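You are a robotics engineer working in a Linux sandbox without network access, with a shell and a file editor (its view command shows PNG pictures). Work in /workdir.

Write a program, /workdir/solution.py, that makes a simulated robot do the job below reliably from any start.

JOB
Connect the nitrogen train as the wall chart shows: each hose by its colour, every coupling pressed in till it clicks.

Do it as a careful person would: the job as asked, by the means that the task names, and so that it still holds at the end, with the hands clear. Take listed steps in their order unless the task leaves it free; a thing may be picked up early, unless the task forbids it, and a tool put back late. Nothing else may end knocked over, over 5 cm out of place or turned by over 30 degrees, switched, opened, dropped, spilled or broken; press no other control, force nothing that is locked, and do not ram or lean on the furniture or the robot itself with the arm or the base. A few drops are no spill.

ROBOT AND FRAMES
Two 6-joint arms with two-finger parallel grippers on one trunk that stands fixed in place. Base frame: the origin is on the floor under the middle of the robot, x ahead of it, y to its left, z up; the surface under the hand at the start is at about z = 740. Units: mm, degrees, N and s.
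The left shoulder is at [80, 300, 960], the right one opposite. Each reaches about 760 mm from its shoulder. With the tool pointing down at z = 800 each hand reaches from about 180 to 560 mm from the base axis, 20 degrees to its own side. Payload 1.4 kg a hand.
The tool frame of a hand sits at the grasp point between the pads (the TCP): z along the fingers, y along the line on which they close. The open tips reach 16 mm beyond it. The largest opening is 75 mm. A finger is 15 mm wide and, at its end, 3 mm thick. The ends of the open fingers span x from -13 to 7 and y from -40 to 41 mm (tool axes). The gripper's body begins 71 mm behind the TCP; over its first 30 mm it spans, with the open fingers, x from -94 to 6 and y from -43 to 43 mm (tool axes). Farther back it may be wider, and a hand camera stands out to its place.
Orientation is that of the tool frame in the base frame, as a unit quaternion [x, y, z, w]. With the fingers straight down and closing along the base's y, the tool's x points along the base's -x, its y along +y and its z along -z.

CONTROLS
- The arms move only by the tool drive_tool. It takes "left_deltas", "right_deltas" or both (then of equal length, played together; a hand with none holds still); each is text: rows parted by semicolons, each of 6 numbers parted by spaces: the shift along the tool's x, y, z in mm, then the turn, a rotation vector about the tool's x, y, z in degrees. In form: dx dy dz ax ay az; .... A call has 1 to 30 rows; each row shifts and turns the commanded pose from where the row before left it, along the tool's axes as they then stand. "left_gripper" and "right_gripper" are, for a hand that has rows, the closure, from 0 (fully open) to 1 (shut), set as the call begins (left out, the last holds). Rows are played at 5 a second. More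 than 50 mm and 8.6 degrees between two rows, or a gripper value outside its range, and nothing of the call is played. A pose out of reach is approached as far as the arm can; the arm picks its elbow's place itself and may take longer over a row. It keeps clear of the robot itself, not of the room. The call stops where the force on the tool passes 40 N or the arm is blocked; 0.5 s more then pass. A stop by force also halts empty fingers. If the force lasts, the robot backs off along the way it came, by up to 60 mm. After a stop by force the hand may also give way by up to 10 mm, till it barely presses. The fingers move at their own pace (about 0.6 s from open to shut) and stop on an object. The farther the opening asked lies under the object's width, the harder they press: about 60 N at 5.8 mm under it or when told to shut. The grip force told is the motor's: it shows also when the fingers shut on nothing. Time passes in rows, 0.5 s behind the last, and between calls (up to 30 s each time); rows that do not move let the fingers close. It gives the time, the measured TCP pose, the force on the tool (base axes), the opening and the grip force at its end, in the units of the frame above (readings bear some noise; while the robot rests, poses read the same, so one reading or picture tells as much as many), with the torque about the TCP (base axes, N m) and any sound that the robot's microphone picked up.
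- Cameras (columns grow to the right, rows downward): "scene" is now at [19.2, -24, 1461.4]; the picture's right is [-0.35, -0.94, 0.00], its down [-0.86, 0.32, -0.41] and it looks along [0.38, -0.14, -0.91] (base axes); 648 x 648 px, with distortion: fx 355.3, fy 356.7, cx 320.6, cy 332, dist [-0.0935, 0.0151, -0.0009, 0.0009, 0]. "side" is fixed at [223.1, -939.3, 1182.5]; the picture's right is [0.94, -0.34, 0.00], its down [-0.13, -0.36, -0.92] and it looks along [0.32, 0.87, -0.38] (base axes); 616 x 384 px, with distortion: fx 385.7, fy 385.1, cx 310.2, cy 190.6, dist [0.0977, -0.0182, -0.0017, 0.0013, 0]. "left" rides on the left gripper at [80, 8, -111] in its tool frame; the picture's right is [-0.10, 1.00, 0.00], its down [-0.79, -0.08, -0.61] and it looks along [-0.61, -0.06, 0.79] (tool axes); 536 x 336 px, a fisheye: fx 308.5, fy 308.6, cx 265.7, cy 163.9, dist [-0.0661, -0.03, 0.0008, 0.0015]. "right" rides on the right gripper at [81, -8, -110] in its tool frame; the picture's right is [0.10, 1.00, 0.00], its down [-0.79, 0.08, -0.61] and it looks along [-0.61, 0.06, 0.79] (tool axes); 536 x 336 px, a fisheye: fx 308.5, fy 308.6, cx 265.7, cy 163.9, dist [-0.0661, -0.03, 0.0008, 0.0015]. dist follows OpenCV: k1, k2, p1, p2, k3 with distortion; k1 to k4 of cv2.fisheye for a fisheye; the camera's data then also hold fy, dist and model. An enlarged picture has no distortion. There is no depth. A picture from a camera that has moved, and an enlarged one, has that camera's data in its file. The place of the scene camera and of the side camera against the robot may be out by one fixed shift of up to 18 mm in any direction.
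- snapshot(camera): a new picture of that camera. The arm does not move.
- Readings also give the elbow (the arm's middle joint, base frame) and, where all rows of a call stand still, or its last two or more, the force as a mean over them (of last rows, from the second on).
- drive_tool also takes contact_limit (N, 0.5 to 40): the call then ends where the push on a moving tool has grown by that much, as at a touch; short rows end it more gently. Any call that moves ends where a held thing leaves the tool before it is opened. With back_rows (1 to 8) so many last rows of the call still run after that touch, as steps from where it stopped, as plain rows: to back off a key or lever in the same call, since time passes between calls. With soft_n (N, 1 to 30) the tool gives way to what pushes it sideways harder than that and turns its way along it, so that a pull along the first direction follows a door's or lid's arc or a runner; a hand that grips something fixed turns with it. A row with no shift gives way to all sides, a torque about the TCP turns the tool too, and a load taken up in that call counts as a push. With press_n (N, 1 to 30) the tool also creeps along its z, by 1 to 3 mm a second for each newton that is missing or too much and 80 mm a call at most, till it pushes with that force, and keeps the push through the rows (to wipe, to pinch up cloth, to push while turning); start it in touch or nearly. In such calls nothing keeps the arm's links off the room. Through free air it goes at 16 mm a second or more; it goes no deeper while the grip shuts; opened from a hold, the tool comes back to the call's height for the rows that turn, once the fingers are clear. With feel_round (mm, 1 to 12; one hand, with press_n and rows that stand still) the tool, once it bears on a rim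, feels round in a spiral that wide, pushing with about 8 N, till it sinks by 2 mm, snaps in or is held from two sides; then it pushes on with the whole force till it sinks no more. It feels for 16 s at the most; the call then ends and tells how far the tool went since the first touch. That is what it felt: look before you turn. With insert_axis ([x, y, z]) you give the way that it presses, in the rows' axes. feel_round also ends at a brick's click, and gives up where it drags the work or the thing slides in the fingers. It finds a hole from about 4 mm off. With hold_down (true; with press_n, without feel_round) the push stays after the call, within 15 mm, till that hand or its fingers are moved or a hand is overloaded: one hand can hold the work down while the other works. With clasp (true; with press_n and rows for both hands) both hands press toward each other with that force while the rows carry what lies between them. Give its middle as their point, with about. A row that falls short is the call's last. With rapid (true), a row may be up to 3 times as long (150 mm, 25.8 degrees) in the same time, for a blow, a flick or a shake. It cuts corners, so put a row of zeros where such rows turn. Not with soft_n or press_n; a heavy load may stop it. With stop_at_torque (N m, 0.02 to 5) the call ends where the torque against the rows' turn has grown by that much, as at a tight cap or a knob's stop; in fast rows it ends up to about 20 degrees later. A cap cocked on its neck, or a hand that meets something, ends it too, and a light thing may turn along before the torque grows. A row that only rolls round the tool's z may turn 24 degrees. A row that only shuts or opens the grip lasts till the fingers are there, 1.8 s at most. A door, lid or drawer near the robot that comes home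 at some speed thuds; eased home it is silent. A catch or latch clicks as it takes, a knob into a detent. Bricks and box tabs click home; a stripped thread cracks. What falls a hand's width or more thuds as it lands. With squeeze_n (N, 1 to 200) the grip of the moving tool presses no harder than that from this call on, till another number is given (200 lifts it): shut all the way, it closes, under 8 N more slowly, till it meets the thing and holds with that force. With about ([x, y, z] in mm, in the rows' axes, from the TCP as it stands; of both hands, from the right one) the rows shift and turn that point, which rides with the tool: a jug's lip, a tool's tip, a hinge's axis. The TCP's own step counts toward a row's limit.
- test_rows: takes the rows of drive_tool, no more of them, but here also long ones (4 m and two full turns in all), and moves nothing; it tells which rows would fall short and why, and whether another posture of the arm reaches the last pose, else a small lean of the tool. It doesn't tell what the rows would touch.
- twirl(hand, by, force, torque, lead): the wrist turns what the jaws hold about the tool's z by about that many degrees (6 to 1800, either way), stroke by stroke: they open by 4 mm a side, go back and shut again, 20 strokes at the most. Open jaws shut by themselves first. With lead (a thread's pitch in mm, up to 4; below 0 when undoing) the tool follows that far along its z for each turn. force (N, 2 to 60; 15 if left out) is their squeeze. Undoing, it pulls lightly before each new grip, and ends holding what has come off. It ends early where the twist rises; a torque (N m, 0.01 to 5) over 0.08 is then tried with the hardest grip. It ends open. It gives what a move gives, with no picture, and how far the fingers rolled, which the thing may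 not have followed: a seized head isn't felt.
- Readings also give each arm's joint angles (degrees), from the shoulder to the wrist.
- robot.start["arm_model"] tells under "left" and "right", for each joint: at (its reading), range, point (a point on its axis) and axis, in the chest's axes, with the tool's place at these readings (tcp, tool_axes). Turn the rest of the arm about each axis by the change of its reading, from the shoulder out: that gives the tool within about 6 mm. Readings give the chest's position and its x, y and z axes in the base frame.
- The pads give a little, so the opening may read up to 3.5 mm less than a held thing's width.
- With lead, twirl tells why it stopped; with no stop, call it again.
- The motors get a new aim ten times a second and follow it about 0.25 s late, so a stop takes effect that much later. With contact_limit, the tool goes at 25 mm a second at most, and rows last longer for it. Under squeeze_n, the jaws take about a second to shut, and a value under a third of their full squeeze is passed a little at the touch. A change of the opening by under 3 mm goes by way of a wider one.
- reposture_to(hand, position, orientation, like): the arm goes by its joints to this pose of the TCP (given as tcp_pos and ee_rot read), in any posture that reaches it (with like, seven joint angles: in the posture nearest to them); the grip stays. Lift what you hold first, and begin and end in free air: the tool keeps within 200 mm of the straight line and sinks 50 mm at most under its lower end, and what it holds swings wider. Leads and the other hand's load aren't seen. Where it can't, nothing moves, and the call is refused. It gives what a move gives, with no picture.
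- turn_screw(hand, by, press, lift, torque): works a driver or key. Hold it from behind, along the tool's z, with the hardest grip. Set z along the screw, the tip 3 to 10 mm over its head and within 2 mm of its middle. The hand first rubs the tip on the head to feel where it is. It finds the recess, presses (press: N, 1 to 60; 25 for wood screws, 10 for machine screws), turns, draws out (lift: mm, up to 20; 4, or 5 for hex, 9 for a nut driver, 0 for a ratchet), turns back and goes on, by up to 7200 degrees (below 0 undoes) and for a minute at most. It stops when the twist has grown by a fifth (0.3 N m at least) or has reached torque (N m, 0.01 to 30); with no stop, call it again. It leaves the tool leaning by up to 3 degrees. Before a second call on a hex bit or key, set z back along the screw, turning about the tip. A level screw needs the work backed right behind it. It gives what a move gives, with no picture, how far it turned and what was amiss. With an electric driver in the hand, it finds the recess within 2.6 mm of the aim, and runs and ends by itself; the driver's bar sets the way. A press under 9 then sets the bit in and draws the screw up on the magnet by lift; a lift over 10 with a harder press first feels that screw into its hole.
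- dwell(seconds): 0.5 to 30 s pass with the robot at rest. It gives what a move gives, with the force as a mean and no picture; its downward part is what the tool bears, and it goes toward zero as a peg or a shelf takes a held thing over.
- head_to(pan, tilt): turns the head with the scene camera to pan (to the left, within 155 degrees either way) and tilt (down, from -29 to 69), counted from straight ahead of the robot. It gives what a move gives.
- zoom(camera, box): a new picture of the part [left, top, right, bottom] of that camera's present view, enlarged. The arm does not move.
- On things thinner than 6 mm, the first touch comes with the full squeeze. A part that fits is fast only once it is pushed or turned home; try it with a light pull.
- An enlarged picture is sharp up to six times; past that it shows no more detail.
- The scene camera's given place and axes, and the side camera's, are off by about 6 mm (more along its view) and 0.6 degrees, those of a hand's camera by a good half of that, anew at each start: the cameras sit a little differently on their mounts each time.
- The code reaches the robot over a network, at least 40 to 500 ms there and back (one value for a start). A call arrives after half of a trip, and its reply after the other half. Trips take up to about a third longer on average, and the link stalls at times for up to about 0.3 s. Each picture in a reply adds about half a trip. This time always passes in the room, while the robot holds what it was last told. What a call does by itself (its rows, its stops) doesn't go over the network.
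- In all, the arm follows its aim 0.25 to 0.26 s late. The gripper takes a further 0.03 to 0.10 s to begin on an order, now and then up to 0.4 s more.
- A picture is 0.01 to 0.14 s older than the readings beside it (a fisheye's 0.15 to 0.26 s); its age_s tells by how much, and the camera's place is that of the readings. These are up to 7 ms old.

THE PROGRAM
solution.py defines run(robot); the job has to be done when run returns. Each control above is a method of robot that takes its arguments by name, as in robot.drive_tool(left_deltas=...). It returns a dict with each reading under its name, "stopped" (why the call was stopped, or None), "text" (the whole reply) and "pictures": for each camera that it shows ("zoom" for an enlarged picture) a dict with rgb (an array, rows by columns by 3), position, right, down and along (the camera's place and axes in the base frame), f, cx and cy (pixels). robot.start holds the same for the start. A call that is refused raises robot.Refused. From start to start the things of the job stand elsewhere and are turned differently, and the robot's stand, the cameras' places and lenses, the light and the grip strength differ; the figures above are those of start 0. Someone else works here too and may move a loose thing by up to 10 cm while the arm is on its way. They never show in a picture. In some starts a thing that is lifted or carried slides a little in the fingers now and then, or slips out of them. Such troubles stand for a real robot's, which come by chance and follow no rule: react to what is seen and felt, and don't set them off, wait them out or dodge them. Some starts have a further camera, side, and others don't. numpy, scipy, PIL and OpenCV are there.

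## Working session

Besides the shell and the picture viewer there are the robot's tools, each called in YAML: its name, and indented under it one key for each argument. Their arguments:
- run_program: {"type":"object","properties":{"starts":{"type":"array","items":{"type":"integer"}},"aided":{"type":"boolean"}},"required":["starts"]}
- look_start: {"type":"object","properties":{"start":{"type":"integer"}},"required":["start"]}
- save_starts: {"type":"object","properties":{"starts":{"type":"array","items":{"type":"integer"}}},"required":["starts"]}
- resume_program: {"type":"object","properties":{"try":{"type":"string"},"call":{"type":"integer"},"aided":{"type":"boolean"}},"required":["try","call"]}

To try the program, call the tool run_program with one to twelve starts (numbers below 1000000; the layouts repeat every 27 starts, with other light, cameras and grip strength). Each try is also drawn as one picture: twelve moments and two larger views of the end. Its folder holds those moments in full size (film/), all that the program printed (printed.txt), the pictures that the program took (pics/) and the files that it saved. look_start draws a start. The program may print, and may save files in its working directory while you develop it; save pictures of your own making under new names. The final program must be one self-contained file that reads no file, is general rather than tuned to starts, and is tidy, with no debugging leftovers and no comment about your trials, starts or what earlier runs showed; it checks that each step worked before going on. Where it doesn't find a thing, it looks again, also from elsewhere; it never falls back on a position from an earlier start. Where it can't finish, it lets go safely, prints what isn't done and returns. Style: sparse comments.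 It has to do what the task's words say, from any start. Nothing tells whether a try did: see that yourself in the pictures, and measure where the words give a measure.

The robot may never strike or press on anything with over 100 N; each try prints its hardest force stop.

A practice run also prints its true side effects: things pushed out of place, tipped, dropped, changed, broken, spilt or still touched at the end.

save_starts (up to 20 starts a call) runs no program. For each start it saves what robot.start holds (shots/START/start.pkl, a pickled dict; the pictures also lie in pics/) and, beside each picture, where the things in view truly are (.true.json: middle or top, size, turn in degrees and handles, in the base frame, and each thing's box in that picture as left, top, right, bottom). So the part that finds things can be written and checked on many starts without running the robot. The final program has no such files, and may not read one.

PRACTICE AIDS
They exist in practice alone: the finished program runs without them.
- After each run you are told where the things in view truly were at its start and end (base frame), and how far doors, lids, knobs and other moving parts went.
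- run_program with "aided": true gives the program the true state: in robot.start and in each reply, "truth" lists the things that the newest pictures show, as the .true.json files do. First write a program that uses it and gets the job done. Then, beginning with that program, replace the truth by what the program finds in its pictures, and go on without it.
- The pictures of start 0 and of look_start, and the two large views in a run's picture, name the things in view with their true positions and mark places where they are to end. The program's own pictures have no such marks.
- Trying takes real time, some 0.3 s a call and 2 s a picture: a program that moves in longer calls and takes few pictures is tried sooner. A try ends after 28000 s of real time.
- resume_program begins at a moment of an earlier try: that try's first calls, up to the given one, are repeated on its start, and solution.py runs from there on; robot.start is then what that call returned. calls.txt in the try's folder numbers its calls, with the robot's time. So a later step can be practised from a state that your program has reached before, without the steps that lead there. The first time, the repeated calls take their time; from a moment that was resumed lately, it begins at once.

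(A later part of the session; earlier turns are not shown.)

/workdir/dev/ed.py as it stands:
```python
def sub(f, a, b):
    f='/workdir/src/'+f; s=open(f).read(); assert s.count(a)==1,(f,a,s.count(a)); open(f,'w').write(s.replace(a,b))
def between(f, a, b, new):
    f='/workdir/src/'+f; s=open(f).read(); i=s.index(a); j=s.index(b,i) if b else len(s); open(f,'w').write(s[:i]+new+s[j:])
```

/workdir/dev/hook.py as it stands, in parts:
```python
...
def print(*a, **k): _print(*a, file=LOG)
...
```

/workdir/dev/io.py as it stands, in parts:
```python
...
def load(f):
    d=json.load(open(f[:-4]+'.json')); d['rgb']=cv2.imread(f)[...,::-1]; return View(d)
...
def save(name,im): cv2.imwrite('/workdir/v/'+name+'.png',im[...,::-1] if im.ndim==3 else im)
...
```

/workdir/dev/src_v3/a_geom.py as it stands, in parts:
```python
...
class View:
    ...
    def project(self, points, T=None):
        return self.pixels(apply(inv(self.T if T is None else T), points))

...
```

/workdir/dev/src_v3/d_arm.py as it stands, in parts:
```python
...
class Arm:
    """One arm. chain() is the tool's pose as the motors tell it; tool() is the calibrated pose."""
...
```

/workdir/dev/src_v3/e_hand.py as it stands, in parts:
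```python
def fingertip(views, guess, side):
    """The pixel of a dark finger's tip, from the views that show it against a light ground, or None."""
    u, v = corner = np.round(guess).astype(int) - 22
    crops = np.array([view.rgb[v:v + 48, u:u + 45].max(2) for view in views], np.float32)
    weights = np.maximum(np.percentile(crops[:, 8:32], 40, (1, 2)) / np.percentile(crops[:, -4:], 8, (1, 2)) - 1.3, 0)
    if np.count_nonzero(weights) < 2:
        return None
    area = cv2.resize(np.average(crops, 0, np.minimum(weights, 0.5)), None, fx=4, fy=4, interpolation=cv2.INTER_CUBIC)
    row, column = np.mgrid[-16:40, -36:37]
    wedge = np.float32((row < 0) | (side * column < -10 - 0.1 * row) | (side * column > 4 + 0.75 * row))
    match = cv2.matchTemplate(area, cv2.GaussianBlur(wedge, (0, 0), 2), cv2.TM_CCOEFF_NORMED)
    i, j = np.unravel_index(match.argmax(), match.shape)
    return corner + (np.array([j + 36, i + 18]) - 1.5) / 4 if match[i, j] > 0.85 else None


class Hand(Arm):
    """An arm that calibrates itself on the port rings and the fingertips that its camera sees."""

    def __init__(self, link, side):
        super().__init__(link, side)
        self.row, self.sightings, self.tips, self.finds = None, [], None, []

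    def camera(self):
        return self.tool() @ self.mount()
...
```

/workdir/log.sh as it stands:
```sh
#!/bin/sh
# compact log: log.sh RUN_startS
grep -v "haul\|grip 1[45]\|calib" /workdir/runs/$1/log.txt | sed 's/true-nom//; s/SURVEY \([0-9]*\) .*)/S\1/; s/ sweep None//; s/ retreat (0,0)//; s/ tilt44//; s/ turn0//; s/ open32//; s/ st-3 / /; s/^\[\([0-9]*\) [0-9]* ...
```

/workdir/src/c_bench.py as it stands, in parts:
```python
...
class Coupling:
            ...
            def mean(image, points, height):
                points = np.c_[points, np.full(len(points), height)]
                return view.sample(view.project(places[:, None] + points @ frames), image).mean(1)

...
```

```bash
cd /workdir; cat src/f_grasp.py src/g_plug.py; cat dev/hook.py; cat dev/io.py; cat dev/t22.py dev/t18.py
```

```text
TILT, APEX, CARRY_Z = 44.0, np.array([7.0, 0, 16]), PORT_Z + 27
SLEEVE, NUT = -3.0, 12.0
PLATFORM_X, PLATFORM_Z = 178.0, 850.0
FINGER = np.array([[x, 0.0, z] for z in range(16, -72, -8) for x in np.linspace(7, -13 - 0.93 * (16 - z), 2 + (16 - z) // 8)])
BODY = np.array([[x, y, z] for y in (-45, 0, 45) for x, z in
                 ((7, -71), (-45, -71), (-94, -71), (-94, -101), (-125, -150), (-125, -210))]
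                + [[x, y, z] for x in (62, 98) for y in (-28, 0, 28) for z in (-96, -126)], float)


def outline(opening):
    """Points on the hand's surface, in the tool's frame."""
    thickness = 3 + 0.3 * (16 - FINGER[:, 2:])
    return np.vstack([BODY] + [FINGER + [0, side, 0] * (opening / 2 + share * thickness)
                               for side in (1, -1) for share in (0, 1)])


def holding(tilt, turn=0.0):
    """The tool's pose in the level frame of the place that it grasps."""
    R = attitude(turn, tilt)
    lead = 8 * max(0, 1 - (tilt / TILT) ** 2)
    return pose(R, [0, 0, -5.0] - rot([0, 0, turn]) @ [lead, 0, 0] - R @ APEX)


def stiffness(free):
    """A measure of how hard a hose resists a push, so far from the coupling that holds it."""
    return 0.2 + (45 / np.maximum(free, 15)) ** 3


def stretch(hand, y):
    """The cost of working at y with a hand, which grows across the robot's middle."""
    return -0.02 * hand.sign * y + 0.3 * max(0, -hand.sign * y - 60)


@dataclass
class Grasp:
    """Shut fingers come down at the offset sweep and push hanging hoses aside; they leave by the offset retreat."""

    hand: Hand
    coupling: Coupling
    station: float
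    frame: np.ndarray
    tilt: float = TILT
    turn: float = 0.0
    opening: float = 30.0
    cost: float = 0.0
    sweep: complex = None
    retreat: complex = 0j

    def tool(self, offset=0j, height=0.0):
        return self.frame @ shift(offset.real, offset.imag, height) @ holding(self.tilt, self.turn)

    def held(self):
        """The coupling's pose in the tool's frame, once the pads have squared it up."""
        return inv(self.frame @ holding(self.tilt, 180 * round(self.turn / 180))) @ self.coupling.T

    def on_hose(self):
        return self.station < -COLLAR


class Layout:
    """What one look at the bench tells about the room for the hands."""

    def __init__(self, bench, hoses, wanted):
        self.bench, self.row, self.hoses, self.wanted, self.dearest = bench, bench.row, hoses, wanted, np.inf
        for upper, lower in permutations(hoses.values(), 2):
            if upper.loose:
                upper.rest_on(lower)
        self.taken = [end.port for hose in hoses.values() for end in hose.ends if end.port is not None]

    def clearance(self, T, opening):
        """The hand's least distance from the boxes, their columns and the couplings in their ports."""
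        points = apply(inv(self.row.T) @ T, outline(opening))
        gaps = [np.min(-points[points[:, 2] < 950, 0], initial=99)]
        low = points[points[:, 2] < PORT_Z + 12]
        for y in self.row.y[self.taken]:
            gaps.append(np.min(np.maximum(-low[:, 0] - 38, np.abs(low[:, 1] - y) - 9), initial=99))
        return min(gaps)

    def reaches(self, hand, T, opening):
        if self.clearance(T, opening) < 4 or (q := hand.solve(T, margin=3)) is None:
            return False
        x, _, z = apply(hand.chain(q), BODY).T
        return np.all((x > PLATFORM_X) | (z > PLATFORM_Z)) and hand.solve(raised(T, 55), margin=3) is not None

    def serves(self, hand, port):
        return all(hand.solve(self.row.before(port, ahead, up) @ shift(SLEEVE) @ holding(TILT), margin=5) is not None
                   for ahead, up in ((-15, 0), (40, 30)))

    def apart_from(self, end, station):
        """Each hose with a mask of its points, but for the stretch from this end to well past a station."""
        return [(hose, hose.from_end(end) > max(140, 75 - station) if end in hose.ends else np.ones(len(hose.line), bool))
                for hose in self.hoses.values()]

    def obstacles(self, end, station=0):
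        """A picture of what lies on the bench besides this end."""
        image = np.zeros(self.bench.hoses.shape, np.float32)
        for hose, mask in self.apart_from(end, station):
            uv = np.int32(8 * self.bench.pixels(flat(hose.points)))
            for i in np.flatnonzero(mask[1:] & mask[:-1] & (hose.points[1:, 2] < 755)):
                cv2.line(image, uv[i], uv[i + 1], 1, 5, shift=3)
            for other in hose.loose:
                if other is not end:
                    corners = apply(other.T, [[-HEX, -8, 0], [COLLAR, -8, 0], [COLLAR, 8, 0], [-HEX, 8, 0]])
                    cv2.fillConvexPoly(image, np.int32(8 * self.bench.pixels(flat(corners))), 2, shift=3)
        return image

    def clutter(self, image, frames, tilt, opening):
        """The area of other things where the fingers come down and close, for each (x, y, heading)."""
        length, width = 7 if tilt > 35 else 11, opening / 2 + 4.5
        return self.bench.sample(image, frames, patch((-length, length), (-width, width))).mean(1) * 4 * length * width

    def ways_in(self, end, frame, station, opening):
        """Ways past the hoses that hang over a grasp: cost, sweep and retreat."""
        parts = [(hose.points[mask], hose.free[mask]) for hose, mask in self.apart_from(end, station)]
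        points, free = (np.concatenate(part) for part in zip(*parts))
        hanging = points[:, 2] >= frame[2, 3] + 7.5
        points, free = flat(apply(inv(frame), points[hanging])), free[hanging]

        def retreat(start):
            nose = TIP + 8 - station if station > -60 else 30
            over = (points - start)[(np.abs((points - start).imag) < 14) & (np.abs((points - start).real - nose / 2) < nose / 2)]
            return start.imag * 1j + min(start.real, 0) - np.max(nose - over.real, initial=0)

        length, width = 16, opening / 2 + 11
        if not np.any((np.abs(points.real) < length) & (np.abs(points.imag) < width)):
            return [(0.1 * abs(retreat(0j)), None, retreat(0j))]
        ways = []
        for way in np.exp(1j * np.radians(np.arange(0, 360, 30))):
            lead = next((s for s in range(0, 50, 8) if np.abs(points - 5 - s * way).min() > 16), None)
            if lead is not None:
                turned, depth = points / way, length * abs(way.real) + width * abs(way.imag)
                pushed = ((np.abs(turned.imag) < length * abs(way.imag) + width * abs(way.real))
                          & (turned.real < lead) & (turned.real > -depth))
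                push = np.max((turned.real[pushed] + depth) * stiffness(free[pushed]), initial=0)
                ways.append((4 + push + 0.1 * (lead + abs(retreat(lead * way))), lead * way, retreat(lead * way)))
        return sorted(ways, key=lambda option: option[0])[:4]

    def grasps(self, end, hands, stations, tilts, turns, tried):
        """The grasps that look possible, the best first."""
        hose, found = self.hoses[end.colour], []
        for station in stations:
            frame, image = hose.frame(end, station), self.obstacles(end, station)
            if end.score == 0 and hose.showing_at(flat(frame[:3, 3])) < 0.5:
                continue
            ways = {opening: self.ways_in(end, frame, station, opening) for opening in (15, 22, 25, 32, 36)}
            for tilt, turn in product(tilts, turns):
                openings = (22, 15) if station < -COLLAR else (32, 25) if turn % 180 == 0 else (36,)
                place = [*frame[:2, 3], np.angle(flat(frame[:3, 0]), deg=True) + turn]
                area, opening = min((self.clutter(image, place, tilt, opening)[0] + 6 * i, opening)
                                    for i, opening in enumerate(openings))
                cost = area + 0.3 * abs(wrap(2 * turn)) + 0.4 * abs(station - SLEEVE) + 0.1 * abs(tilt - TILT)
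                found += [Grasp(hand, end, station, frame, tilt, turn, opening,
                                cost + extra + stretch(hand, frame[1, 3]), sweep, retreat)
                          for hand in hands for extra, sweep, retreat in ways[opening]
                          if sweep is None or station > -30 or hose.height(end, station) < 753]
        for grasp in found:
            for earlier in tried:
                if np.linalg.norm(earlier.frame[:3, 3] - grasp.frame[:3, 3]) < 35:
                    apart = np.linalg.norm(gap(earlier.tool(), grasp.tool()) / [8, 8, 8, 14, 14, 14])
                    grasp.cost += (30 if earlier.hand is grasp.hand else 15) * np.exp(-apart ** 2 / 2)
        for grasp in sorted(found, key=lambda g: g.cost):
            stops = [(grasp.tool(offset, height), opening) for offset, height, opening in
                     ((0j, 0, grasp.opening), (grasp.sweep, 17, 0), (grasp.retreat or None, 4, 15)) if offset is not None]
            if grasp.cost < self.dearest and all(self.reaches(grasp.hand, *stop) for stop in stops):
                yield grasp


PUSHES = ((21, 0), (24, 5), (26, -4), (29, 2))
ASKEW = 11.5  # A first touch this deep means that the coupling has shifted in the fingers.


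class Insertion:
    """A held coupling at its port. Offsets from the port's axis are aside + i up, as the hand reckons them."""

    def __init__(self, hand, held, port):
        self.hand, self.held, self.port, self.row = hand, held, port, hand.row
        self.tip, self.offset = apply(held, [TIP, 0, 0]), 0j

    def at(self, deep, rock=0, aside=0):
        T = self.row.before(self.port, -deep, self.offset.imag, self.offset.real + self.hand.sign * aside)
        return T @ shift(TIP - 6) @ pose(rot([0, -rock, 0]), [0, 0, 0]) @ shift(6 - TIP) @ inv(self.held)

    def depth(self):
        return self.row.depth(self.hand.tool() @ self.held)

    def off_axis(self):
        d = apply(self.hand.tool(), self.tip) - self.row.ports[self.port]
        return complex(d @ self.row.left, d[2])

    def push(self, *stages):
        """Pushes through stages (pose, force), which a stop may cut short, and returns the depth."""
        with suppress(Trouble):
            self.hand.press(*((T, force * self.row.inward) for T, force in stages))
        if self.hand.reading("gripper_width") < 11:
            raise Trouble("the coupling slipped out of the fingers")
        return self.depth()

    def press_home(self, touch, pushes=PUSHES):
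        """Presses harder and harder, rocking a little, till the latch clicks."""
        for force, rock in pushes:
            # The push is eased off within the call, as a call that ends in it counts as blocked.
            home = self.at(touch + 9 + 0.25 * force, rock)
            depth = self.push((self.at(touch + 7, rock), 8), (home, force), (home, force + 0.1), (self.at(touch + 9, rock), 0))
            if self.hand.link.heard("snap", "click") or depth < touch + 4:
                break

    def probe(self):
        """Tries the hole with a light push and, if the stem goes in, presses on. Returns offset and depth of the touch."""
        hand = self.hand
        hand.move(self.at(-15, aside=7), step=6)
        hand.creep(self.at(-9, aside=3), 0.9)
        hand.creep(self.at(-4), 0.6)
        load = hand.load
        hand.move(self.at(3), step=2.5)
        hand.load = load
        touch = self.push((self.at(max(self.depth(), 1) + 2), 3))
        tried = self.off_axis()
        if self.push((self.at(touch + 6), 12), (self.at(touch + 6), 12.1), (self.at(touch + 5), 7)) - touch > 2.3:
            self.press_home(touch)
        else:
            self.push((self.at(touch), 0))
        return tried, touch

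    def seek(self):
        """Tries where the hole is likeliest, given this hand's earlier finds and the misses so far."""
        hand = self.hand
        self.offset, drift = sum(hand.finds) / (len(hand.finds) + 0.7), 0j
        places = self.offset + flat(patch((-10, 10), (-10, 10), 0.5)).reshape(41, 41)
        odds = (1 + ((places - self.offset).real / 4.5) ** 2 + ((places - self.offset).imag / 5.5) ** 2) ** -3
        hand.settle(nudged(self.at(-26), np.r_[-7 * UP, 0, 0, 0]), [5, 2.5, 3], self.tip, tries=4)
        hand.locate()
        hand.link.sounds.clear()
        for _ in range(12):
            tried, touch = self.probe()
            if hand.link.heard("snap", "click"):
                hand.finds.append(tried)
                return True
            hand.move(self.at(-6), step=5)
            if touch > ASKEW:
                break
            odds *= 1 - 0.85 / (1 + (np.abs(places - tried) / 2.3) ** 6)
            drift += 0.4 * (tried - self.offset - drift)
            self.offset = places.flat[cv2.GaussianBlur(odds, (0, 0), 2.5).argmax()] - drift
        return False


# ---- dev logging ----
import pickle, time, os, sys
np.set_printoptions(precision=1, suppress=True, linewidth=200)
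DEV = dict(truth=[], n=0, shots=[], job=None, off=np.zeros(3), benches=[], notes=[])
def _true(colour, near):
    c = [t for t in DEV['truth'] if t['name'] == colour + ' coupling']
    if not c: return None
    t = min(c, key=lambda t: np.linalg.norm(np.array(t['centre']) + DEV['off'] - near))
    return np.r_[np.array(t['centre']) + DEV['off'], wrap(t['yaw'] + 90), t['tilt'] - 90]
LOG = open('log.txt', 'w', buffering=1)
_print = print
def print(*a, **k): _print(*a, file=LOG)
def _say(*a): print('[%d %.0fs]' % (DEV['n'], DEV['job'].link.now['time']), *a)
def _wrap(cls, name, after=None, before=None):
    f = getattr(cls, name)
    def g(self, *a, **k):
        if before: before(self, *a, **k)
        n = DEV['n']; r = f(self, *a, **k); DEV['calls'] = DEV['n'] - n
        if after: after(self, r, *a, **k)
        return r
    setattr(cls, name, g)
def _call(self, r, name, **k):
    DEV['n'] += 1
    if r.get('truth'): DEV['truth'] = r['truth']
    if r.get('stopped') or 'out of reach' in r['text'] and name != 'test_rows' or r.get('heard') not in (None, '', 'snap'):
        _say('  !', r.get('heard'), r.get('stopped'), [v for k, v in r.items() if 'out of reach' in k])
def _state(self, *a, **k):
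    j = DEV['job']
    hands = [{a: (list(b) if isinstance(b, list) else b) for a, b in h.__dict__.items() if a not in ('link', 'row', 'whole')} for h in j.hands]
    g = DEV.get('g')
    DEV.setdefault('states', {})[DEV['n']] = dict(hands=hands, row=j.row and dict(j.row.__dict__), off=DEV['off'],
        job={a: (b.copy() if hasattr(b, 'copy') else b) for a, b in j.__dict__.items() if a not in ('link', 'hands', 'row', 'whole', 'tried', 'doubted')},
        whole=getattr(j, 'whole', None) and j.whole.__dict__,
        g=g and dict(g.__dict__, hand=g.hand.side, coupling=dict(g.coupling.__dict__)))
def _make(cls, d):
    o = cls.__new__(cls); o.__dict__.update(d); return o
def restore(robot, run, n):
    st = pickle.load(open('/workdir/shots/%d/start.pkl' % (int(run.split('start')[1]) % 27), 'rb'))
    S = pickle.load(open('/workdir/runs/%s/states.pkl' % run, 'rb'))[n]
    now = robot.start; job = DEV['job'] = Job(type('R', (), dict(start=st, Refused=KeyError))); job.link.robot, job.link.now = robot, now
    job.__dict__.update(S['job']); job.row = _make(Row, S['row']); job.whole = _make(View, S['whole']); DEV['n'] = n; DEV['off'] = S['off']; DEV['benches'].append(0)
    DEV['truth'] = now.get('truth', [])
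    for h, d in zip(job.hands, S['hands']): h.__dict__.update(d); h.row = job.row
    if S['g']: DEV['g'] = _make(Grasp, dict(S['g'], hand=job.hands[S['g']['hand'] == 'right'], coupling=_make(Coupling, S['g']['coupling'])))
    return job
_wrap(Link, '__call__', _call, _state)
def _rowxy(row, c): x, y, _ = apply(inv(row.T), c.place); return -x, y, wrap(c.heading - row.yaw)
def draw(p, g=None, route=()):
    im = p.bench.image.copy(); px = lambda P: np.int32(16 * p.bench.pixels(P))
    for h in p.hoses.values():
        for q in px(h.line)[::2]: cv2.circle(im, tuple(map(int, q)), 12, (255, 255, 255), -1, cv2.LINE_AA, 4)
    if g:
        P = flat(np.array([g.frame[:3, 3]] + [T[:3, 3] for T in route]))
        cv2.polylines(im, [px(P)], False, (255, 0, 255), 1, cv2.LINE_AA, 4); cv2.circle(im, tuple(map(int, px(P)[0])), 160, (255, 0, 255), 1, cv2.LINE_AA, 4)
        if len(route): cv2.polylines(im, [px(flat(apply(route[-1], [[-18, 0, 0], [30, 0, 0]])))], False, (0, 255, 255), 2, cv2.LINE_AA, 4)
        if g.sweep is not None: cv2.polylines(im, [px(flat(apply(g.frame, [[0, 0, 0], [g.sweep.real, g.sweep.imag, 0]])))], False, (255, 128, 0), 2, cv2.LINE_AA, 4)
    return im
def _bench(g=None, route=()):
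    im = draw(DEV['p'], g, route); cv2.putText(im, str(len(DEV['benches'])), (130, 325), 0, 0.9, (255, 255, 0), 2)
    cv2.imwrite('bench%02d.jpg' % len(DEV['benches']), im[..., ::-1])
def _survey(self, p, *a):
    ends = [c for h in p.hoses.values() for c in h.ends]; loose = [c for c in ends if c.port is None]
    if not DEV['benches'] and DEV['truth']:
        for _ in range(2):
            DEV['off'][:2] += np.median([(c.place + 6 * c.T[:3, 0] - _true(c.colour, c.place)[:3])[:2] for c in loose], 0)
    DEV['benches'].append(0); DEV['p'] = p; _bench()
    _say('SURVEY', len(DEV['benches']), ' '.join('%s(%.0f,%.0f,%.0f%s)' % (c.colour[:3], *_rowxy(self.row, c), '|%.2f' % c.score if c.score < 0.8 else '') for c in loose),
         ' '.join('%d:%.1f' % (c.port, self.row.depth(c.T)) + ('|%.2f' % c.score if c.score < 0.75 else '') for c in ends if c.port is not None),
         'MISSING %s' % (set(self.wanted) - set(p.hoses)) if len(p.hoses) < 5 else '')
_wrap(Job, 'survey', _survey)
def _c(z): return 'None' if z is None else '(%.0f,%.0f)' % (z.real, z.imag)
def _g(g): return '%s %s(%.0f,%.0f,%.0f) st%.0f tilt%.0f turn%.0f open%.0f cost%.0f sweep %s retreat %s' % (g.hand.side, g.coupling.colour, *_rowxy(g.hand.row, g.coupling), g.station, g.tilt, g.turn, g.opening, g.cost, _c(g.sweep), _c(g.retreat))
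def _perform(self, g, action, *a):
    route = next((x for x in a if isinstance(x, list)), ()); DEV['g'] = g; _bench(g, route); DEV['pull'] = []; DEV['pr'] = []
    name = 'LAY' if action.__name__ == 'lay' else 'PLUG' if a else 'PRESS'; DEV['notes'].append(name)
    _say(name, _g(g), *[x for x in a if not isinstance(x, list)], 'route', len(route))
_wrap(Job, 'perform', before=_perform)
def _inhand(hand):
    g = DEV['g']; B = hand.tool() @ g.held(); t = _true(g.coupling.colour, B[:3, 3])
    if t is None: return ''
    return 'true-nom', inv(B)[:3, :3] @ (t[:3] - apply(B, [6, 0, 0])), 'yaw %.0f pitch %.0f' % (wrap(t[3] - np.degrees(np.arctan2(B[1, 0], B[0, 0]))), -t[4] - np.degrees(np.arcsin(B[2, 0])))
def _settle(self, miss, T, tol, point=(0, 0, 0), **k):
    DEV['miss'] = miss
    if np.any(np.abs(miss) > 2 * np.array(tol)): _say('   settle', DEV['calls'], miss, 'load', self.load)
_wrap(Arm, 'settle', _settle)
_wrap(Arm, 'grip', lambda self, w, o, **k: o == 0 and _say('   grip', w, 'miss', DEV['miss'], *_inhand(self)))
_wrap(Arm, 'weigh', lambda self, r: DEV.setdefault('pull', []).append(self.pull))
_haul = Arm.haul
def haul(self, *a):
    DEV['pull'] = []
    try: _haul(self, *a)
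    finally: _say('   haul', np.array(DEV['pull']), *_inhand(self))
Arm.haul = haul
def _press(self, r, *stages):
    DEV['pr'].append('%.0fN:%.1f' % (max(F for T, F in stages), r))
_wrap(Insertion, 'push', _press)
def _probe(self, r):
    tried = r[0]
    _say('   probe', self.port, '%.1f,%.1f -> %.1f,%.1f' % (self.offset.real, self.offset.imag, tried.real, tried.imag), ' '.join(DEV['pr']), 'pull %.1f' % DEV['p0'], *DEV['h0'], 'SNAP' * self.hand.link.heard('snap')); DEV['pr'] = []
def _p0(self): DEV['p0'] = self.hand.pull; DEV['h0'] = _inhand(self.hand)
_wrap(Insertion, 'probe', _probe, _p0)
_wrap(Job, 'press_in', lambda self, r, g: _say('   pressed', ' '.join(DEV['pr']), self.link.sounds))
def _seen(self, c, view, eye):
    d = gap(np.eye(4), inv(self.T) @ c.T)[[0, 1, 2, 5]]
    if c.score < 0.75 or np.any(np.abs(d) > [4, 2.5, 4, 6]): _say('   seen %.2f' % c.score, d)
_wrap(Coupling, 'seen_in', _seen)
_wrap(Hand, 'calibrate', lambda self, ok, shots: _say('calib', self.side, ok, len(shots), [len(s[0]) for s in self.sightings], self.errors))
_wrap(Hand, 'locate', lambda self, v: np.abs(self.local).max() > 2.5 and _say('   locate', len(self.sightings[-1][0]), self.local))
def finish(job, t):
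    sys.stdout.flush(); pickle.dump(DEV['states'], open('states.pkl', 'wb'))
    for f in (_say, _print): f('clicked', len(job.clicked), 'setbacks', {k: v for k, v in job.setbacks.items() if v}, 'steps', len(DEV['notes']), 'real', round(time.time() - t))
_run = run
_wrap(Job, '__init__', lambda self, r, *a: DEV.update(job=self))
def run(robot):
    t = time.time()
    try: _run(robot)
    finally: finish(DEV['job'], t)
def _depths(self, p):
    if not self.undone() and DEV['truth']:
        T = [t for t in DEV['truth'] if 'coupling' in t['name']]
        _say('TRUE', ' '.join('%.0f' % t['centre'][0] for t in sorted(T, key=lambda t: -t['centre'][1])))
_wrap(Job, 'survey', _depths)
import json, glob, pickle, os, time
np.set_printoptions(precision=2,suppress=True,linewidth=200)
def load(f):
    d=json.load(open(f[:-4]+'.json')); d['rgb']=cv2.imread(f)[...,::-1]; return View(d)
def truth(s):
    t={}
    for cn in ('scene','left','right','side'):
        f=f'/workdir/shots/{s%27}/pics/000_{cn}.true.json'
        if os.path.exists(f):
            for x in json.load(open(f))['things']:
                if 'coupling' in x['name']: t[(x['name'].split()[0],)+tuple(x['centre'])]=x['yaw']+90
    return [(k[0],np.array(k[1:]),v) for k,v in t.items()]
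def save(name,im): cv2.imwrite('/workdir/v/'+name+'.png',im[...,::-1] if im.ndim==3 else im)
SEEN=(0,1,2,3,4,5,6,7,8,10,11,12,13,14,16,17,18,19,20,21,22,23,25,26)
def layout(s):
    d=sorted(glob.glob(f'/workdir/runs/013_start{s}')+glob.glob(f'/workdir/runs/02[23]_start{s}'))[-1]
    V=[load(f) for f in sorted(glob.glob(d+'/pics/*zoom.png'))]
    row=Row(V[:3])
    for v in V: v.T[2,3]+=row.eye_lift
    return row,V
# options per colour: t22.py RUN survey
import sys; A=sys.argv[1:]; sys.argv=sys.argv[:1]
exec(open('/workdir/dev/t18.py').read())
_say=lambda *a:None
job,p=rebuild(A[0],int(A[1])); p.dearest=400
print({k:round(v) for k,v in p.ranking().items()})
for c in p.open:
    if len(A)>2 and c not in A[2:]: continue
    for cost,plan in p.options(c):
        m=plan(); print(c,round(cost),plan.func.__name__,m and _g(m[0]), m and (np.round(apply(inv(job.row.T),m[1][:3,3])[:2]) if np.ndim(m[1]) else m[1]))
# replan offline: t18.py RUN survey...
import glob, sys, os, re
os.chdir('/tmp')
for f in sorted(glob.glob('/workdir/src/*.py'))+['/workdir/dev/hook.py','/workdir/dev/io.py']: exec(open(f).read())
print=_print
def rebuild(run,k):
    d='/workdir/runs/'+run; n=int(re.search(r'\[(\d+) \d+s\] SURVEY %d '%k,open(d+'/log.txt').read()).group(1))
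    S=pickle.load(open(d+'/states.pkl','rb')); n0=max(m for m in S if m<=n-1)
    st=pickle.load(open('/workdir/shots/%d/start.pkl'%(int(run.split('start')[1])%27),'rb'))
    job=restore(type('R',(),dict(start=st)),run,n0); job.tried=[]; job.doubted=[]
    Z=[int(l.split()[0]) for l in open(d+'/calls.txt') if l.split()[-1]=='zoom']; F=sorted(glob.glob(d+'/pics/*_zoom.png'),key=lambda f:int(os.path.basename(f).split('_')[0]))
    V=[load(f) for z,f in zip(Z,F) if n-3<z<=n]
    for v in V: v.T[2,3]+=job.row.eye_lift
    job.park=lambda h:None; job.scene=lambda *a:V
    return job,Job.survey(job)
if __name__=='__main__' and len(sys.argv)>2:
    ims=[]
    for a in sys.argv[1:]:
        if 'start' in a: run=a; continue
        job,p=rebuild(run,int(a)); t=time.time(); m=p.next_move(Counter(),150); g=None; route=()
        if m:
            g,goal=m; route=p.route_to_spot(g,goal) if np.ndim(goal) else p.route_to_port(g,goal)
            print(run,a,_g(g),'SPOT' if np.ndim(goal) else goal,len(route),{k[:3]:round(v) for k,v in p.ranking().items()},[round(c) for c,_ in p.options(g.coupling.colour)],'t%.1f'%(time.time()-t))
        im=draw(p,g,route); cv2.putText(im,run+':'+a,(120,330),0,0.8,(255,255,0),2); ims.append(im[:,110:-110])
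    k=0.7 if len(ims)>4 else 1; n=3 if len(ims)>4 else 2
    ims=[cv2.resize(i,None,fx=k,fy=k,interpolation=cv2.INTER_AREA) for i in ims]; ims+=[ims[0]*0]*(-len(ims)%n)
    save('s',np.vstack([np.hstack(ims[i:i+n]) for i in range(0,len(ims),n)]))
```

```bash
cd /workdir; ./log.sh 040_start401 200 | head -60; ls runs/040_start401 runs/040_start401/pics | head -80
```

```text
the chart's entries do not match the labels; looking again
Not done: these hoses are not fully connected: red, yellow, green, blue, black
82 clicked 0 setbacks {} steps 0 real 176
runs/040_start401:
calls.txt
film
film.png
log.txt
pics
printed.txt
solution.py
states.pkl

runs/040_start401/pics:
000_left.json
000_left.png
000_right.json
000_right.png
000_scene.json
000_scene.png
000_side.json
000_side.png
007_scene.json
007_scene.png
008_zoom.json
008_zoom.png
009_zoom.json
009_zoom.png
010_zoom.json
010_zoom.png
011_zoom.json
011_zoom.png
013_scene.json
013_scene.png
014_zoom.json
014_zoom.png
015_zoom.json
015_zoom.png
016_zoom.json
016_zoom.png
017_zoom.json
017_zoom.png
019_left.json
019_left.png
022_left.json
022_left.png
024_left.json
024_left.png
026_left.json
026_left.png
029_left.json
029_left.png
031_left.json
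031_left.png
033_left.json
033_left.png
036_left.json
036_left.png
040_right.json
040_right.png
042_right.json
042_right.png
045_right.json
045_right.png
047_right.json
047_right.png
049_right.json
049_right.png
052_right.json
052_right.png
054_right.json
054_right.png
057_right.json
057_right.png
059_right.json
059_right.png
062_right.json
062_right.png
064_right.json
064_right.png
066_right.json
066_right.png
069_right.json
```

```bash
cd /workdir; cat > dev/t31.py <<'E'
# fingertip crops: t31.py RUN side
import glob, sys, os
os.chdir('/tmp')
for f in sorted(glob.glob('/workdir/src/*.py'))+['/workdir/dev/io.py']: exec(open(f).read())
run,side=sys.argv[1:3]
F=sorted(glob.glob(f'/workdir/runs/{run}/pics/*_{side}.png'))[1:9]
V=[load(f) for f in F]
ims=[cv2.resize(v.rgb,None,fx=0.75,fy=0.75,interpolation=cv2.INTER_AREA) for v in V]
save('a',np.vstack([np.hstack(ims[:4]),np.hstack(ims[4:8])]))
E
python3 dev/t31.py 040_start401 right; cat src/d_arm.py | sed -n 1,130p
```

```text
STIFFNESS = np.array([80.0, 80, 80, 10, 10, 10])
FRICTION = np.array([0.28, 0.7, 0.55, 0.55, 0.42, 0.42])
JOINTS, MOST_LOAD = [0, 1, 3, 4, 5, 6], 4.5
SPREAD = np.r_[[3.0] * 6, 20, 20, 8, 5, 5, 6, 3, 3, 6, 0.4, 0.4, 0.4]


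def attitude(yaw, tilt):
    """Fingers pointing down, swung forward by tilt towards the heading yaw."""
    return rot([0, 0, yaw]) @ rot([0, 180 - tilt, 0])


class Link:
    """Calls the robot and keeps its newest readings and the sounds it heard."""

    def __init__(self, robot):
        self.robot, self.now, self.sounds = robot, robot.start, []

    def __call__(self, name, **arguments):
        try:
            reply = getattr(self.robot, name)(**arguments)
        except self.robot.Refused as refusal:
            raise Trouble(f"{name} was refused: {refusal}") from refusal
        if "left_tcp_pos" in reply:
            self.now = reply
        if reply.get("heard"):
            self.sounds.append(str(reply["heard"]))
        return reply

    def heard(self, *words):
        return any(word in sound for sound in self.sounds for word in words)

    def snapshot(self, camera):
        return View(self("snapshot", camera=camera)["pictures"][camera])

    def zoom(self, camera, whole, middle, half):
        half = int(min(half, whole.w / 2, whole.h / 2))
        u, v = (int(np.clip(m, half, size - half)) for m, size in zip(middle, (whole.w, whole.h)))
        return View(self("zoom", camera=camera, box=[u - half, v - half, u + half, v + half])["pictures"]["zoom"])


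class Arm:
    """One arm. chain() is the tool's pose as the motors tell it; tool() is the calibrated pose."""

    def __init__(self, link, side):
        self.link, self.side, self.sign = link, side, 1 if side == "left" else -1
        start = link.now
        model = start["arm_model"][side]
        chest = pose(np.array(start["chest axes"]).T, start["chest position"])
        self.zero, self.range = np.array(model["at"])[JOINTS], np.array(model["range"])[JOINTS]
        self.axes = unit(np.array(model["axis"])[JOINTS] @ chest[:3, :3].T)
        self.points = apply(chest, np.array(model["point"])[JOINTS])
        self.twists = np.zeros((6, 4, 4))
        for S, axis, point in zip(self.twists, self.axes, self.points):
            S[:3, :3], S[:3, 3] = np.cross(np.eye(3), axis), np.cross(point, axis)
        self.home = chest @ pose(Rotation.from_matrix(np.array(model["tool_axes"]).T).as_matrix(), model["tcp"])
        self.whole = View(start["pictures"][side])
        self.given_mount = inv(self.home) @ self.whole.T
        self.errors, self.local = np.zeros(len(SPREAD)), np.zeros(6)
        self.rest = np.array([-47.0, -5, 100, 80, 90, 0])
        self.resync()

    def reading(self, name):
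        return self.link.now[f"{self.side}_{name}"]

    def read_pose(self):
        return pose(Rotation.from_quat(self.reading("ee_rot")).as_matrix(), self.reading("tcp_pos"))

    def joints(self):
        return self.invert(self.read_pose(), np.array(self.reading("joint angles"))[JOINTS])[0]

    def resync(self):
        self.aim, self.load, self.pull, self.adrift = self.joints(), np.zeros(6), 0.0, True

    def anchor(self):
        """Makes the commanded pose known exactly. The hand has to be in free air."""
        if self.adrift:
            self.resync()
            T = self.chain(self.aim)
            self.link("reposture_to", hand=self.side, position=T[:3, 3].tolist(),
                      orientation=Rotation.from_matrix(T[:3, :3]).as_quat().tolist(), like=self.reading("joint angles"))
            self.adrift = False

    def links(self, q):
        angles = np.radians(q - self.zero)[..., None, None]
        turns = np.eye(4) + np.sin(angles) * self.twists + (1 - np.cos(angles)) * (self.twists @ self.twists)
        for i in range(1, 6):
            turns[..., i, :, :] = turns[..., i - 1, :, :] @ turns[..., i, :, :]
        return turns

    def chain(self, q):
        return self.links(q)[..., 5, :, :] @ self.home

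    def jacobian(self, q):
        """Millimetres and degrees of the tool for each degree of a joint."""
        links = self.links(q)
        axes = np.einsum("ijk,ik->ij", links[:, :3, :3], self.axes)
        points = np.einsum("ijk,ik->ij", links[:, :3, :3], self.points) + links[:, :3, 3]
        return np.vstack([np.radians(np.cross(axes, (links[5] @ self.home)[:3, 3] - points)).T, axes.T])

    def invert(self, T, q):
        for _ in range(25):
            miss = gap(self.chain(q), T)
            if np.abs(miss).max() < 0.005:
                return q, True
            J = self.jacobian(q)
            step = np.linalg.solve(J.T @ J + 1e-3 * np.eye(6), J.T @ miss)
            q = q + step / max(1, np.abs(step).max() / 20)
        return q, False

    def modelled(self, q, errors):
        T = self.chain(q + errors[:6]) @ pose(np.eye(3), errors[9:12])
        T[..., :3, 3] += errors[6:9]
        return T

    def mount(self, errors=None):
        errors = self.errors if errors is None else errors
        return self.given_mount @ pose(rot(errors[15:18]), errors[12:15])

    def tool(self, q=None):
        return nudged(self.modelled(self.joints() if q is None else q, self.errors), self.local)

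    def solve(self, T, near=None, margin=2.0):
        """The joint readings that put the tool at T, or None."""
        T = nudged(T, -self.local - np.r_[self.errors[6:9], 0, 0, 0]) @ pose(np.eye(3), -self.errors[9:12])
        if near is None:
            x, y = T[:2, 3] - self.points[0, :2]
            near = np.array([-self.sign * np.degrees(np.arctan2(y, x)), 15, 125, 30, 90, 0])
        q, found = self.invert(T, near)
```

View /workdir/v/a.png

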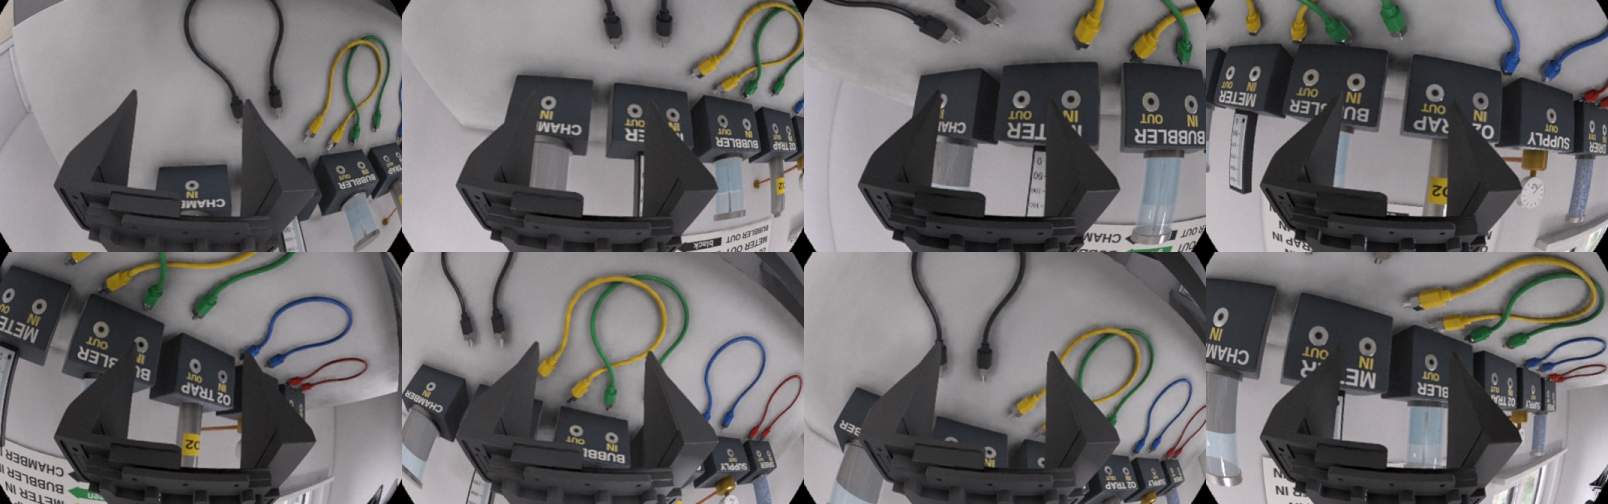

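```bash
cd /workdir; cat > dev/t32.py <<'E'
# fingertip dataset
import glob, sys, os, pickle
os.chdir('/tmp')
for f in sorted(glob.glob('/workdir/src/*.py'))+['/workdir/dev/io.py']: exec(open(f).read())
out=[]
for d in sorted(glob.glob('/workdir/runs/03[3-9]_start*')+glob.glob('/workdir/runs/04*_start*')):
    s=int(d.split('start')[1]); st=pickle.load(open('/workdir/shots/%d/start.pkl'%(s%27),'rb'))
    for side in ('left','right'):
        F=sorted(glob.glob(f'{d}/pics/*_{side}.png'),key=lambda f:int(os.path.basename(f).split('_')[0]))
        if len(F)<9: continue
        V=[load(f) for f in F[:(25 if s==401 and side=='right' else 9)]]
        a=Arm(type('L',(),dict(now=st)),side)
        for sg in (1,-1):
            g=V[0].project(np.array([7,sg*39.1,16.]),a.given_mount)
            u,v=np.round(g).astype(int)-22
            out.append((os.path.basename(d),side,sg,g,np.array([w.rgb[v:v+48,u:u+45] for w in V])))
pickle.dump(out,open('/workdir/dev/tips.pkl','wb')); print(len(out))
E
python3 dev/t32.py
cat > dev/t33.py <<'E'
import glob, sys, os, pickle
os.chdir('/tmp')
for f in sorted(glob.glob('/workdir/src/*.py'))+['/workdir/dev/io.py']: exec(open(f).read())
D=pickle.load(open('/workdir/dev/tips.pkl','rb'))
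def fit(img,side):
    area = cv2.resize(np.float32(img), None, fx=4, fy=4, interpolation=cv2.INTER_CUBIC)
    row, column = np.mgrid[-16:40, -36:37]
    wedge = np.float32((row < 0) | (side * column < -10 - 0.1 * row) | (side * column > 4 + 0.75 * row))
    match = cv2.matchTemplate(area, cv2.GaussianBlur(wedge, (0, 0), 2), cv2.TM_CCOEFF_NORMED)
    i, j = np.unravel_index(match.argmax(), match.shape)
    return (np.array([j + 36, i + 18]) - 1.5) / 4, match[i,j]
def old(C):
    crops=np.float32(C.max(3))
    weights = np.maximum(np.percentile(crops[:, 8:32], 40, (1, 2)) / np.percentile(crops[:, -4:], 8, (1, 2)) - 1.3, 0)
    return np.average(crops, 0, np.minimum(weights, 0.5)+1e-9), np.count_nonzero(weights)
if __name__=='__main__':
  R=[]
  for run,side,sg,g,C in D:
    im,n=old(C[1:]); p,m=fit(im,sg); R.append((m,n,run,side,sg,p))
  R2=sorted(range(len(R)),key=lambda i:R[i][0])
  for i in R2[:14]: print(R[i])
  print(np.percentile([r[0] for r in R],[1,5,25,50,75]), Counter(r[1] for r in R))
  rows=[]
  for i in R2[:8]:
    C=D[i][4][:9]; im,_=old(D[i][4][1:])
    rows.append(np.hstack(list(C)+[np.uint8(np.dstack([im]*3))]))
  save('a',cv2.resize(np.vstack(rows),None,fx=3,fy=3,interpolation=cv2.INTER_CUBIC))
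E
python3 dev/t33.py
```

```text
240
(np.float32(0.7311469), np.int64(16), '040_start401', 'right', 1, array([23.12, 10.62]))
(np.float32(0.8339302), np.int64(6), '038_start296', 'right', -1, array([26.88, 25.38]))
(np.float32(0.85464305), np.int64(5), '039_start381', 'left', -1, array([19.62, 17.38]))
(np.float32(0.8553098), np.int64(6), '038_start302', 'right', 1, array([23.62, 23.38]))
(np.float32(0.8607801), np.int64(4), '039_start383', 'right', 1, array([19.12, 14.62]))
(np.float32(0.8617618), np.int64(4), '038_start275', 'right', -1, array([20.38, 32.62]))
(np.float32(0.86709124), np.int64(6), '037_start236', 'left', -1, array([24.62, 30.38]))
(np.float32(0.86773926), np.int64(6), '037_start233', 'left', -1, array([22.38, 18.12]))
(np.float32(0.87088525), np.int64(7), '040_start431', 'right', 1, array([14.62, 27.12]))
(np.float32(0.87292963), np.int64(6), '040_start400', 'left', -1, array([22.62, 20.88]))
(np.float32(0.87422913), np.int64(6), '040_start390', 'right', 1, array([12.38, 24.12]))
(np.float32(0.8760785), np.int64(4), '039_start379', 'right', -1, array([13.88, 22.62]))
(np.float32(0.87615883), np.int64(5), '038_start275', 'right', 1, array([19.38, 31.38]))
(np.float32(0.87667555), np.int64(6), '037_start229', 'right', 1, array([24.62, 26.88]))
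[0.85 0.88 0.92 0.94 0.95] Counter({np.int64(5): 73, np.int64(4): 63, np.int64(6): 55, np.int64(3): 30, np.int64(7): 15, np.int64(8): 2, np.int64(16): 1, np.int64(14): 1})
```

View /workdir/v/a.png

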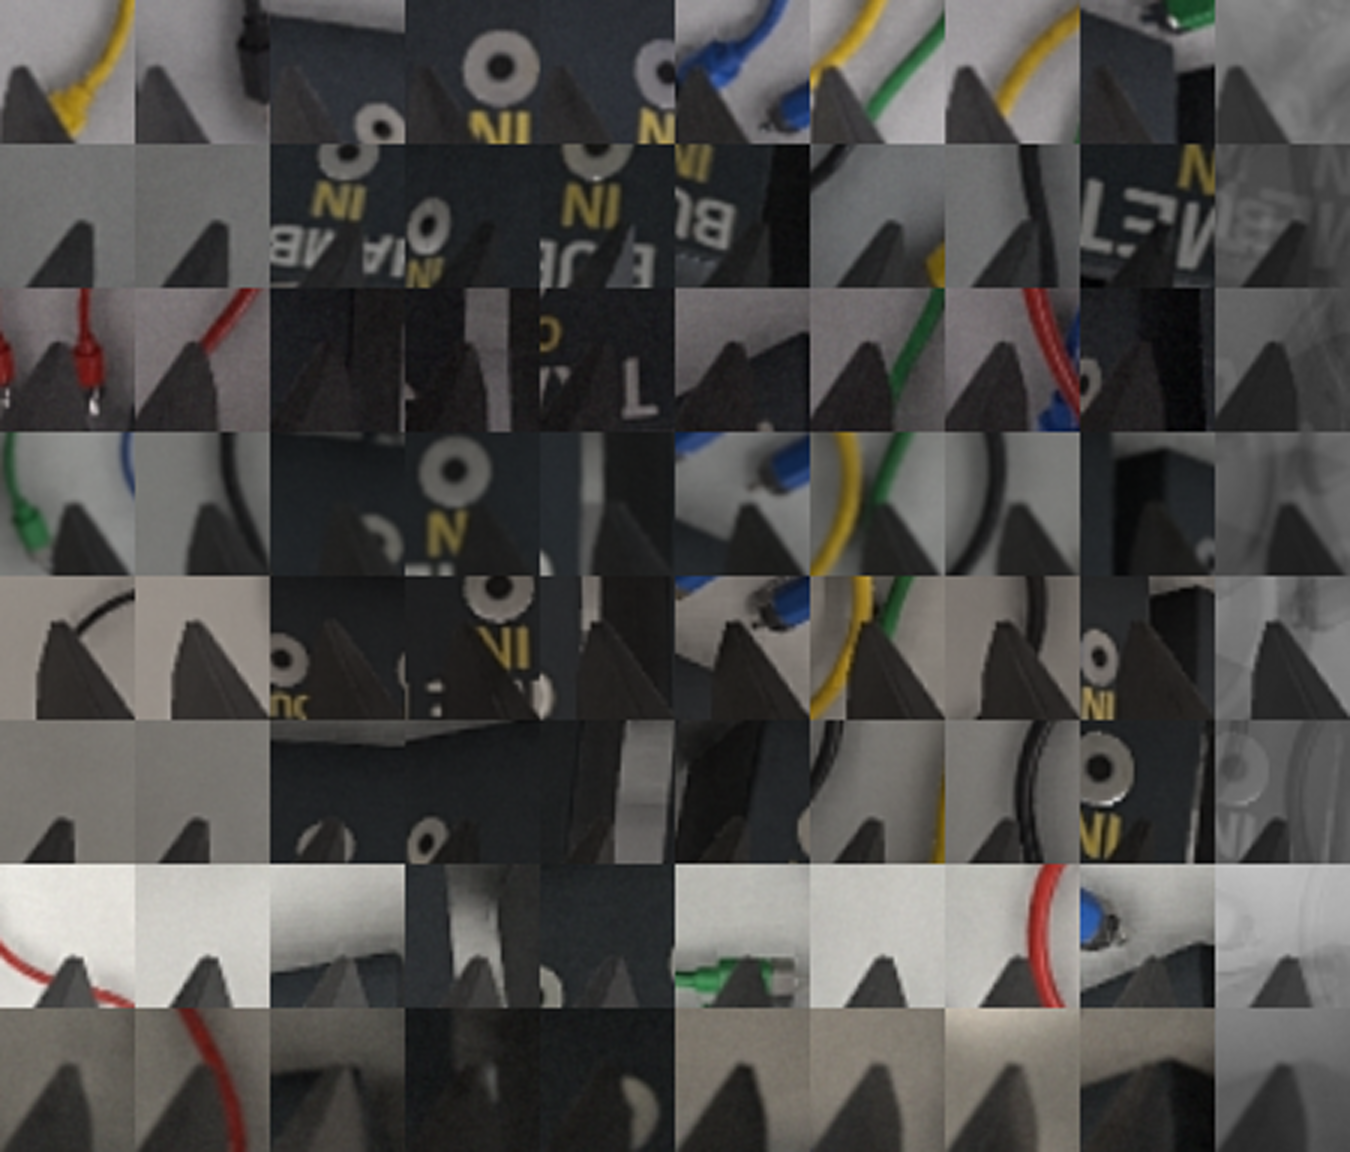

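```bash
cd /workdir; cat > /tmp/e.py <<'E'
exec(open('/workdir/dev/ed.py').read())
between('e_hand.py','    u, v = corner = np.round(guess)','    if np.count_nonzero(weights)','''    u, v = corner = np.round(guess).astype(int) - 38
    crops = np.array([view.rgb[v:v + 80, u:u + 77].max(2) for view in views], np.float32)
    ground, finger = np.percentile(crops[:, 20:48, 16:-16], 40, (1, 2)), np.percentile(crops[:, -8:], 8, (1, 2))
    weights = np.maximum(ground / finger - 1.3, 0)
''')
sub('e_hand.py','if match[i, j] > 0.85 else None','if match[i, j] > 0.8 else None')
E
python3 /tmp/e.py; sed -n 1,20p src/e_hand.py
cp dev/tips.pkl dev/tips_old.pkl
sed -i 's/astype(int)-22/astype(int)-38/; s/w.rgb\[v:v+48,u:u+45\]/w.rgb[v:v+80,u:u+77]/' dev/t32.py; python3 dev/t32.py
cat > dev/t34.py <<'E'
__name__='x'
exec(open('/workdir/dev/t33.py').read())
O=pickle.load(open('/workdir/dev/tips_old.pkl','rb'))
src=open('/workdir/src/e_hand.py').read().split('class Hand')[0].replace(' if match[i, j] > 0.8 else None',', match[i,j]'); exec(src)
R=[]
for (run,side,sg,g,C),o in zip(D,O):
    V=[type('V',(),dict(rgb=c)) for c in C[1:9]]
    r=fingertip(V,np.array([38.,38]),sg)
    p0,m0=fit(old(o[4][1:9])[0],sg)
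    if r is None: print('none',run,side,sg); continue
    R.append((r[1],m0,np.abs(r[0]-16-p0).max(),run,side,sg,r[0]-38))
for r in sorted(R,key=lambda r:r[0])[:8]: print(r)
print()
for r in sorted(R,key=lambda r:-r[2])[:8]: print(r)
P=np.array([r[-1] for r in R]); print(P.mean(0),P.std(0),P.min(0),P.max(0))
E
python3 dev/t34.py
```

```text
def fingertip(views, guess, side):
    """The pixel of a dark finger's tip, from the views that show it against a light ground, or None."""
    u, v = corner = np.round(guess).astype(int) - 38
    crops = np.array([view.rgb[v:v + 80, u:u + 77].max(2) for view in views], np.float32)
    ground, finger = np.percentile(crops[:, 20:48, 16:-16], 40, (1, 2)), np.percentile(crops[:, -8:], 8, (1, 2))
    weights = np.maximum(ground / finger - 1.3, 0)
    if np.count_nonzero(weights) < 2:
        return None
    area = cv2.resize(np.average(crops, 0, np.minimum(weights, 0.5)), None, fx=4, fy=4, interpolation=cv2.INTER_CUBIC)
    row, column = np.mgrid[-16:40, -36:37]
    wedge = np.float32((row < 0) | (side * column < -10 - 0.1 * row) | (side * column > 4 + 0.75 * row))
    match = cv2.matchTemplate(area, cv2.GaussianBlur(wedge, (0, 0), 2), cv2.TM_CCOEFF_NORMED)
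    i, j = np.unravel_index(match.argmax(), match.shape)
    return corner + (np.array([j + 36, i + 18]) - 1.5) / 4 if match[i, j] > 0.8 else None


class Hand(Arm):
    """An arm that calibrates itself on the port rings and the fingertips that its camera sees."""
240
(np.float32(0.8475134), np.float32(0.8617618), np.float64(0.5), '038_start275', 'right', -1, array([-1.12, 10.12]))
(np.float32(0.85600287), np.float32(0.85464305), np.float64(0.0), '039_start381', 'left', -1, array([-2.38, -4.62]))
(np.float32(0.8607812), np.float32(0.8607801), np.float64(0.0), '039_start383', 'right', 1, array([-2.88, -7.38]))
(np.float32(0.8640132), np.float32(0.86773926), np.float64(0.0), '037_start233', 'left', -1, array([ 0.38, -3.88]))
(np.float32(0.866175), np.float32(0.8897588), np.float64(0.75), '040_start402', 'right', 1, array([ 4.12, -0.12]))
(np.float32(0.8670899), np.float32(0.86709124), np.float64(0.0), '037_start236', 'left', -1, array([2.62, 8.38]))
(np.float32(0.8671624), np.float32(0.8980887), np.float64(0.0), '040_start412', 'left', 1, array([-7.12,  0.12]))
(np.float32(0.8709243), np.float32(0.88841957), np.float64(0.25), '040_start400', 'right', 1, array([2.12, 7.38]))

(np.float32(0.93064976), np.float32(0.6749229), np.float64(2.75), '040_start401', 'right', 1, array([-16.12,  -0.38]))
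(np.float32(0.866175), np.float32(0.8897588), np.float64(0.75), '040_start402', 'right', 1, array([ 4.12, -0.12]))
(np.float32(0.9293504), np.float32(0.9412888), np.float64(0.5), '037_start236', 'right', -1, array([0.62, 3.88]))
(np.float32(0.8475134), np.float32(0.8617618), np.float64(0.5), '038_start275', 'right', -1, array([-1.12, 10.12]))
(np.float32(0.94293284), np.float32(0.9432224), np.float64(0.5), '040_start401', 'right', -1, array([-7.88,  0.12]))
(np.float32(0.9282731), np.float32(0.9222917), np.float64(0.25), '036_start105', 'right', -1, array([-2.38, 11.12]))
(np.float32(0.95588195), np.float32(0.962571), np.float64(0.25), '036_start106', 'right', -1, array([2.12, 4.12]))
(np.float32(0.92720693), np.float32(0.94407713), np.float64(0.25), '036_start109', 'left', -1, array([8.62, 3.62]))
[-0.4   1.94] [4.31 4.34] [-16.12  -8.38] [10.12 11.62]
```

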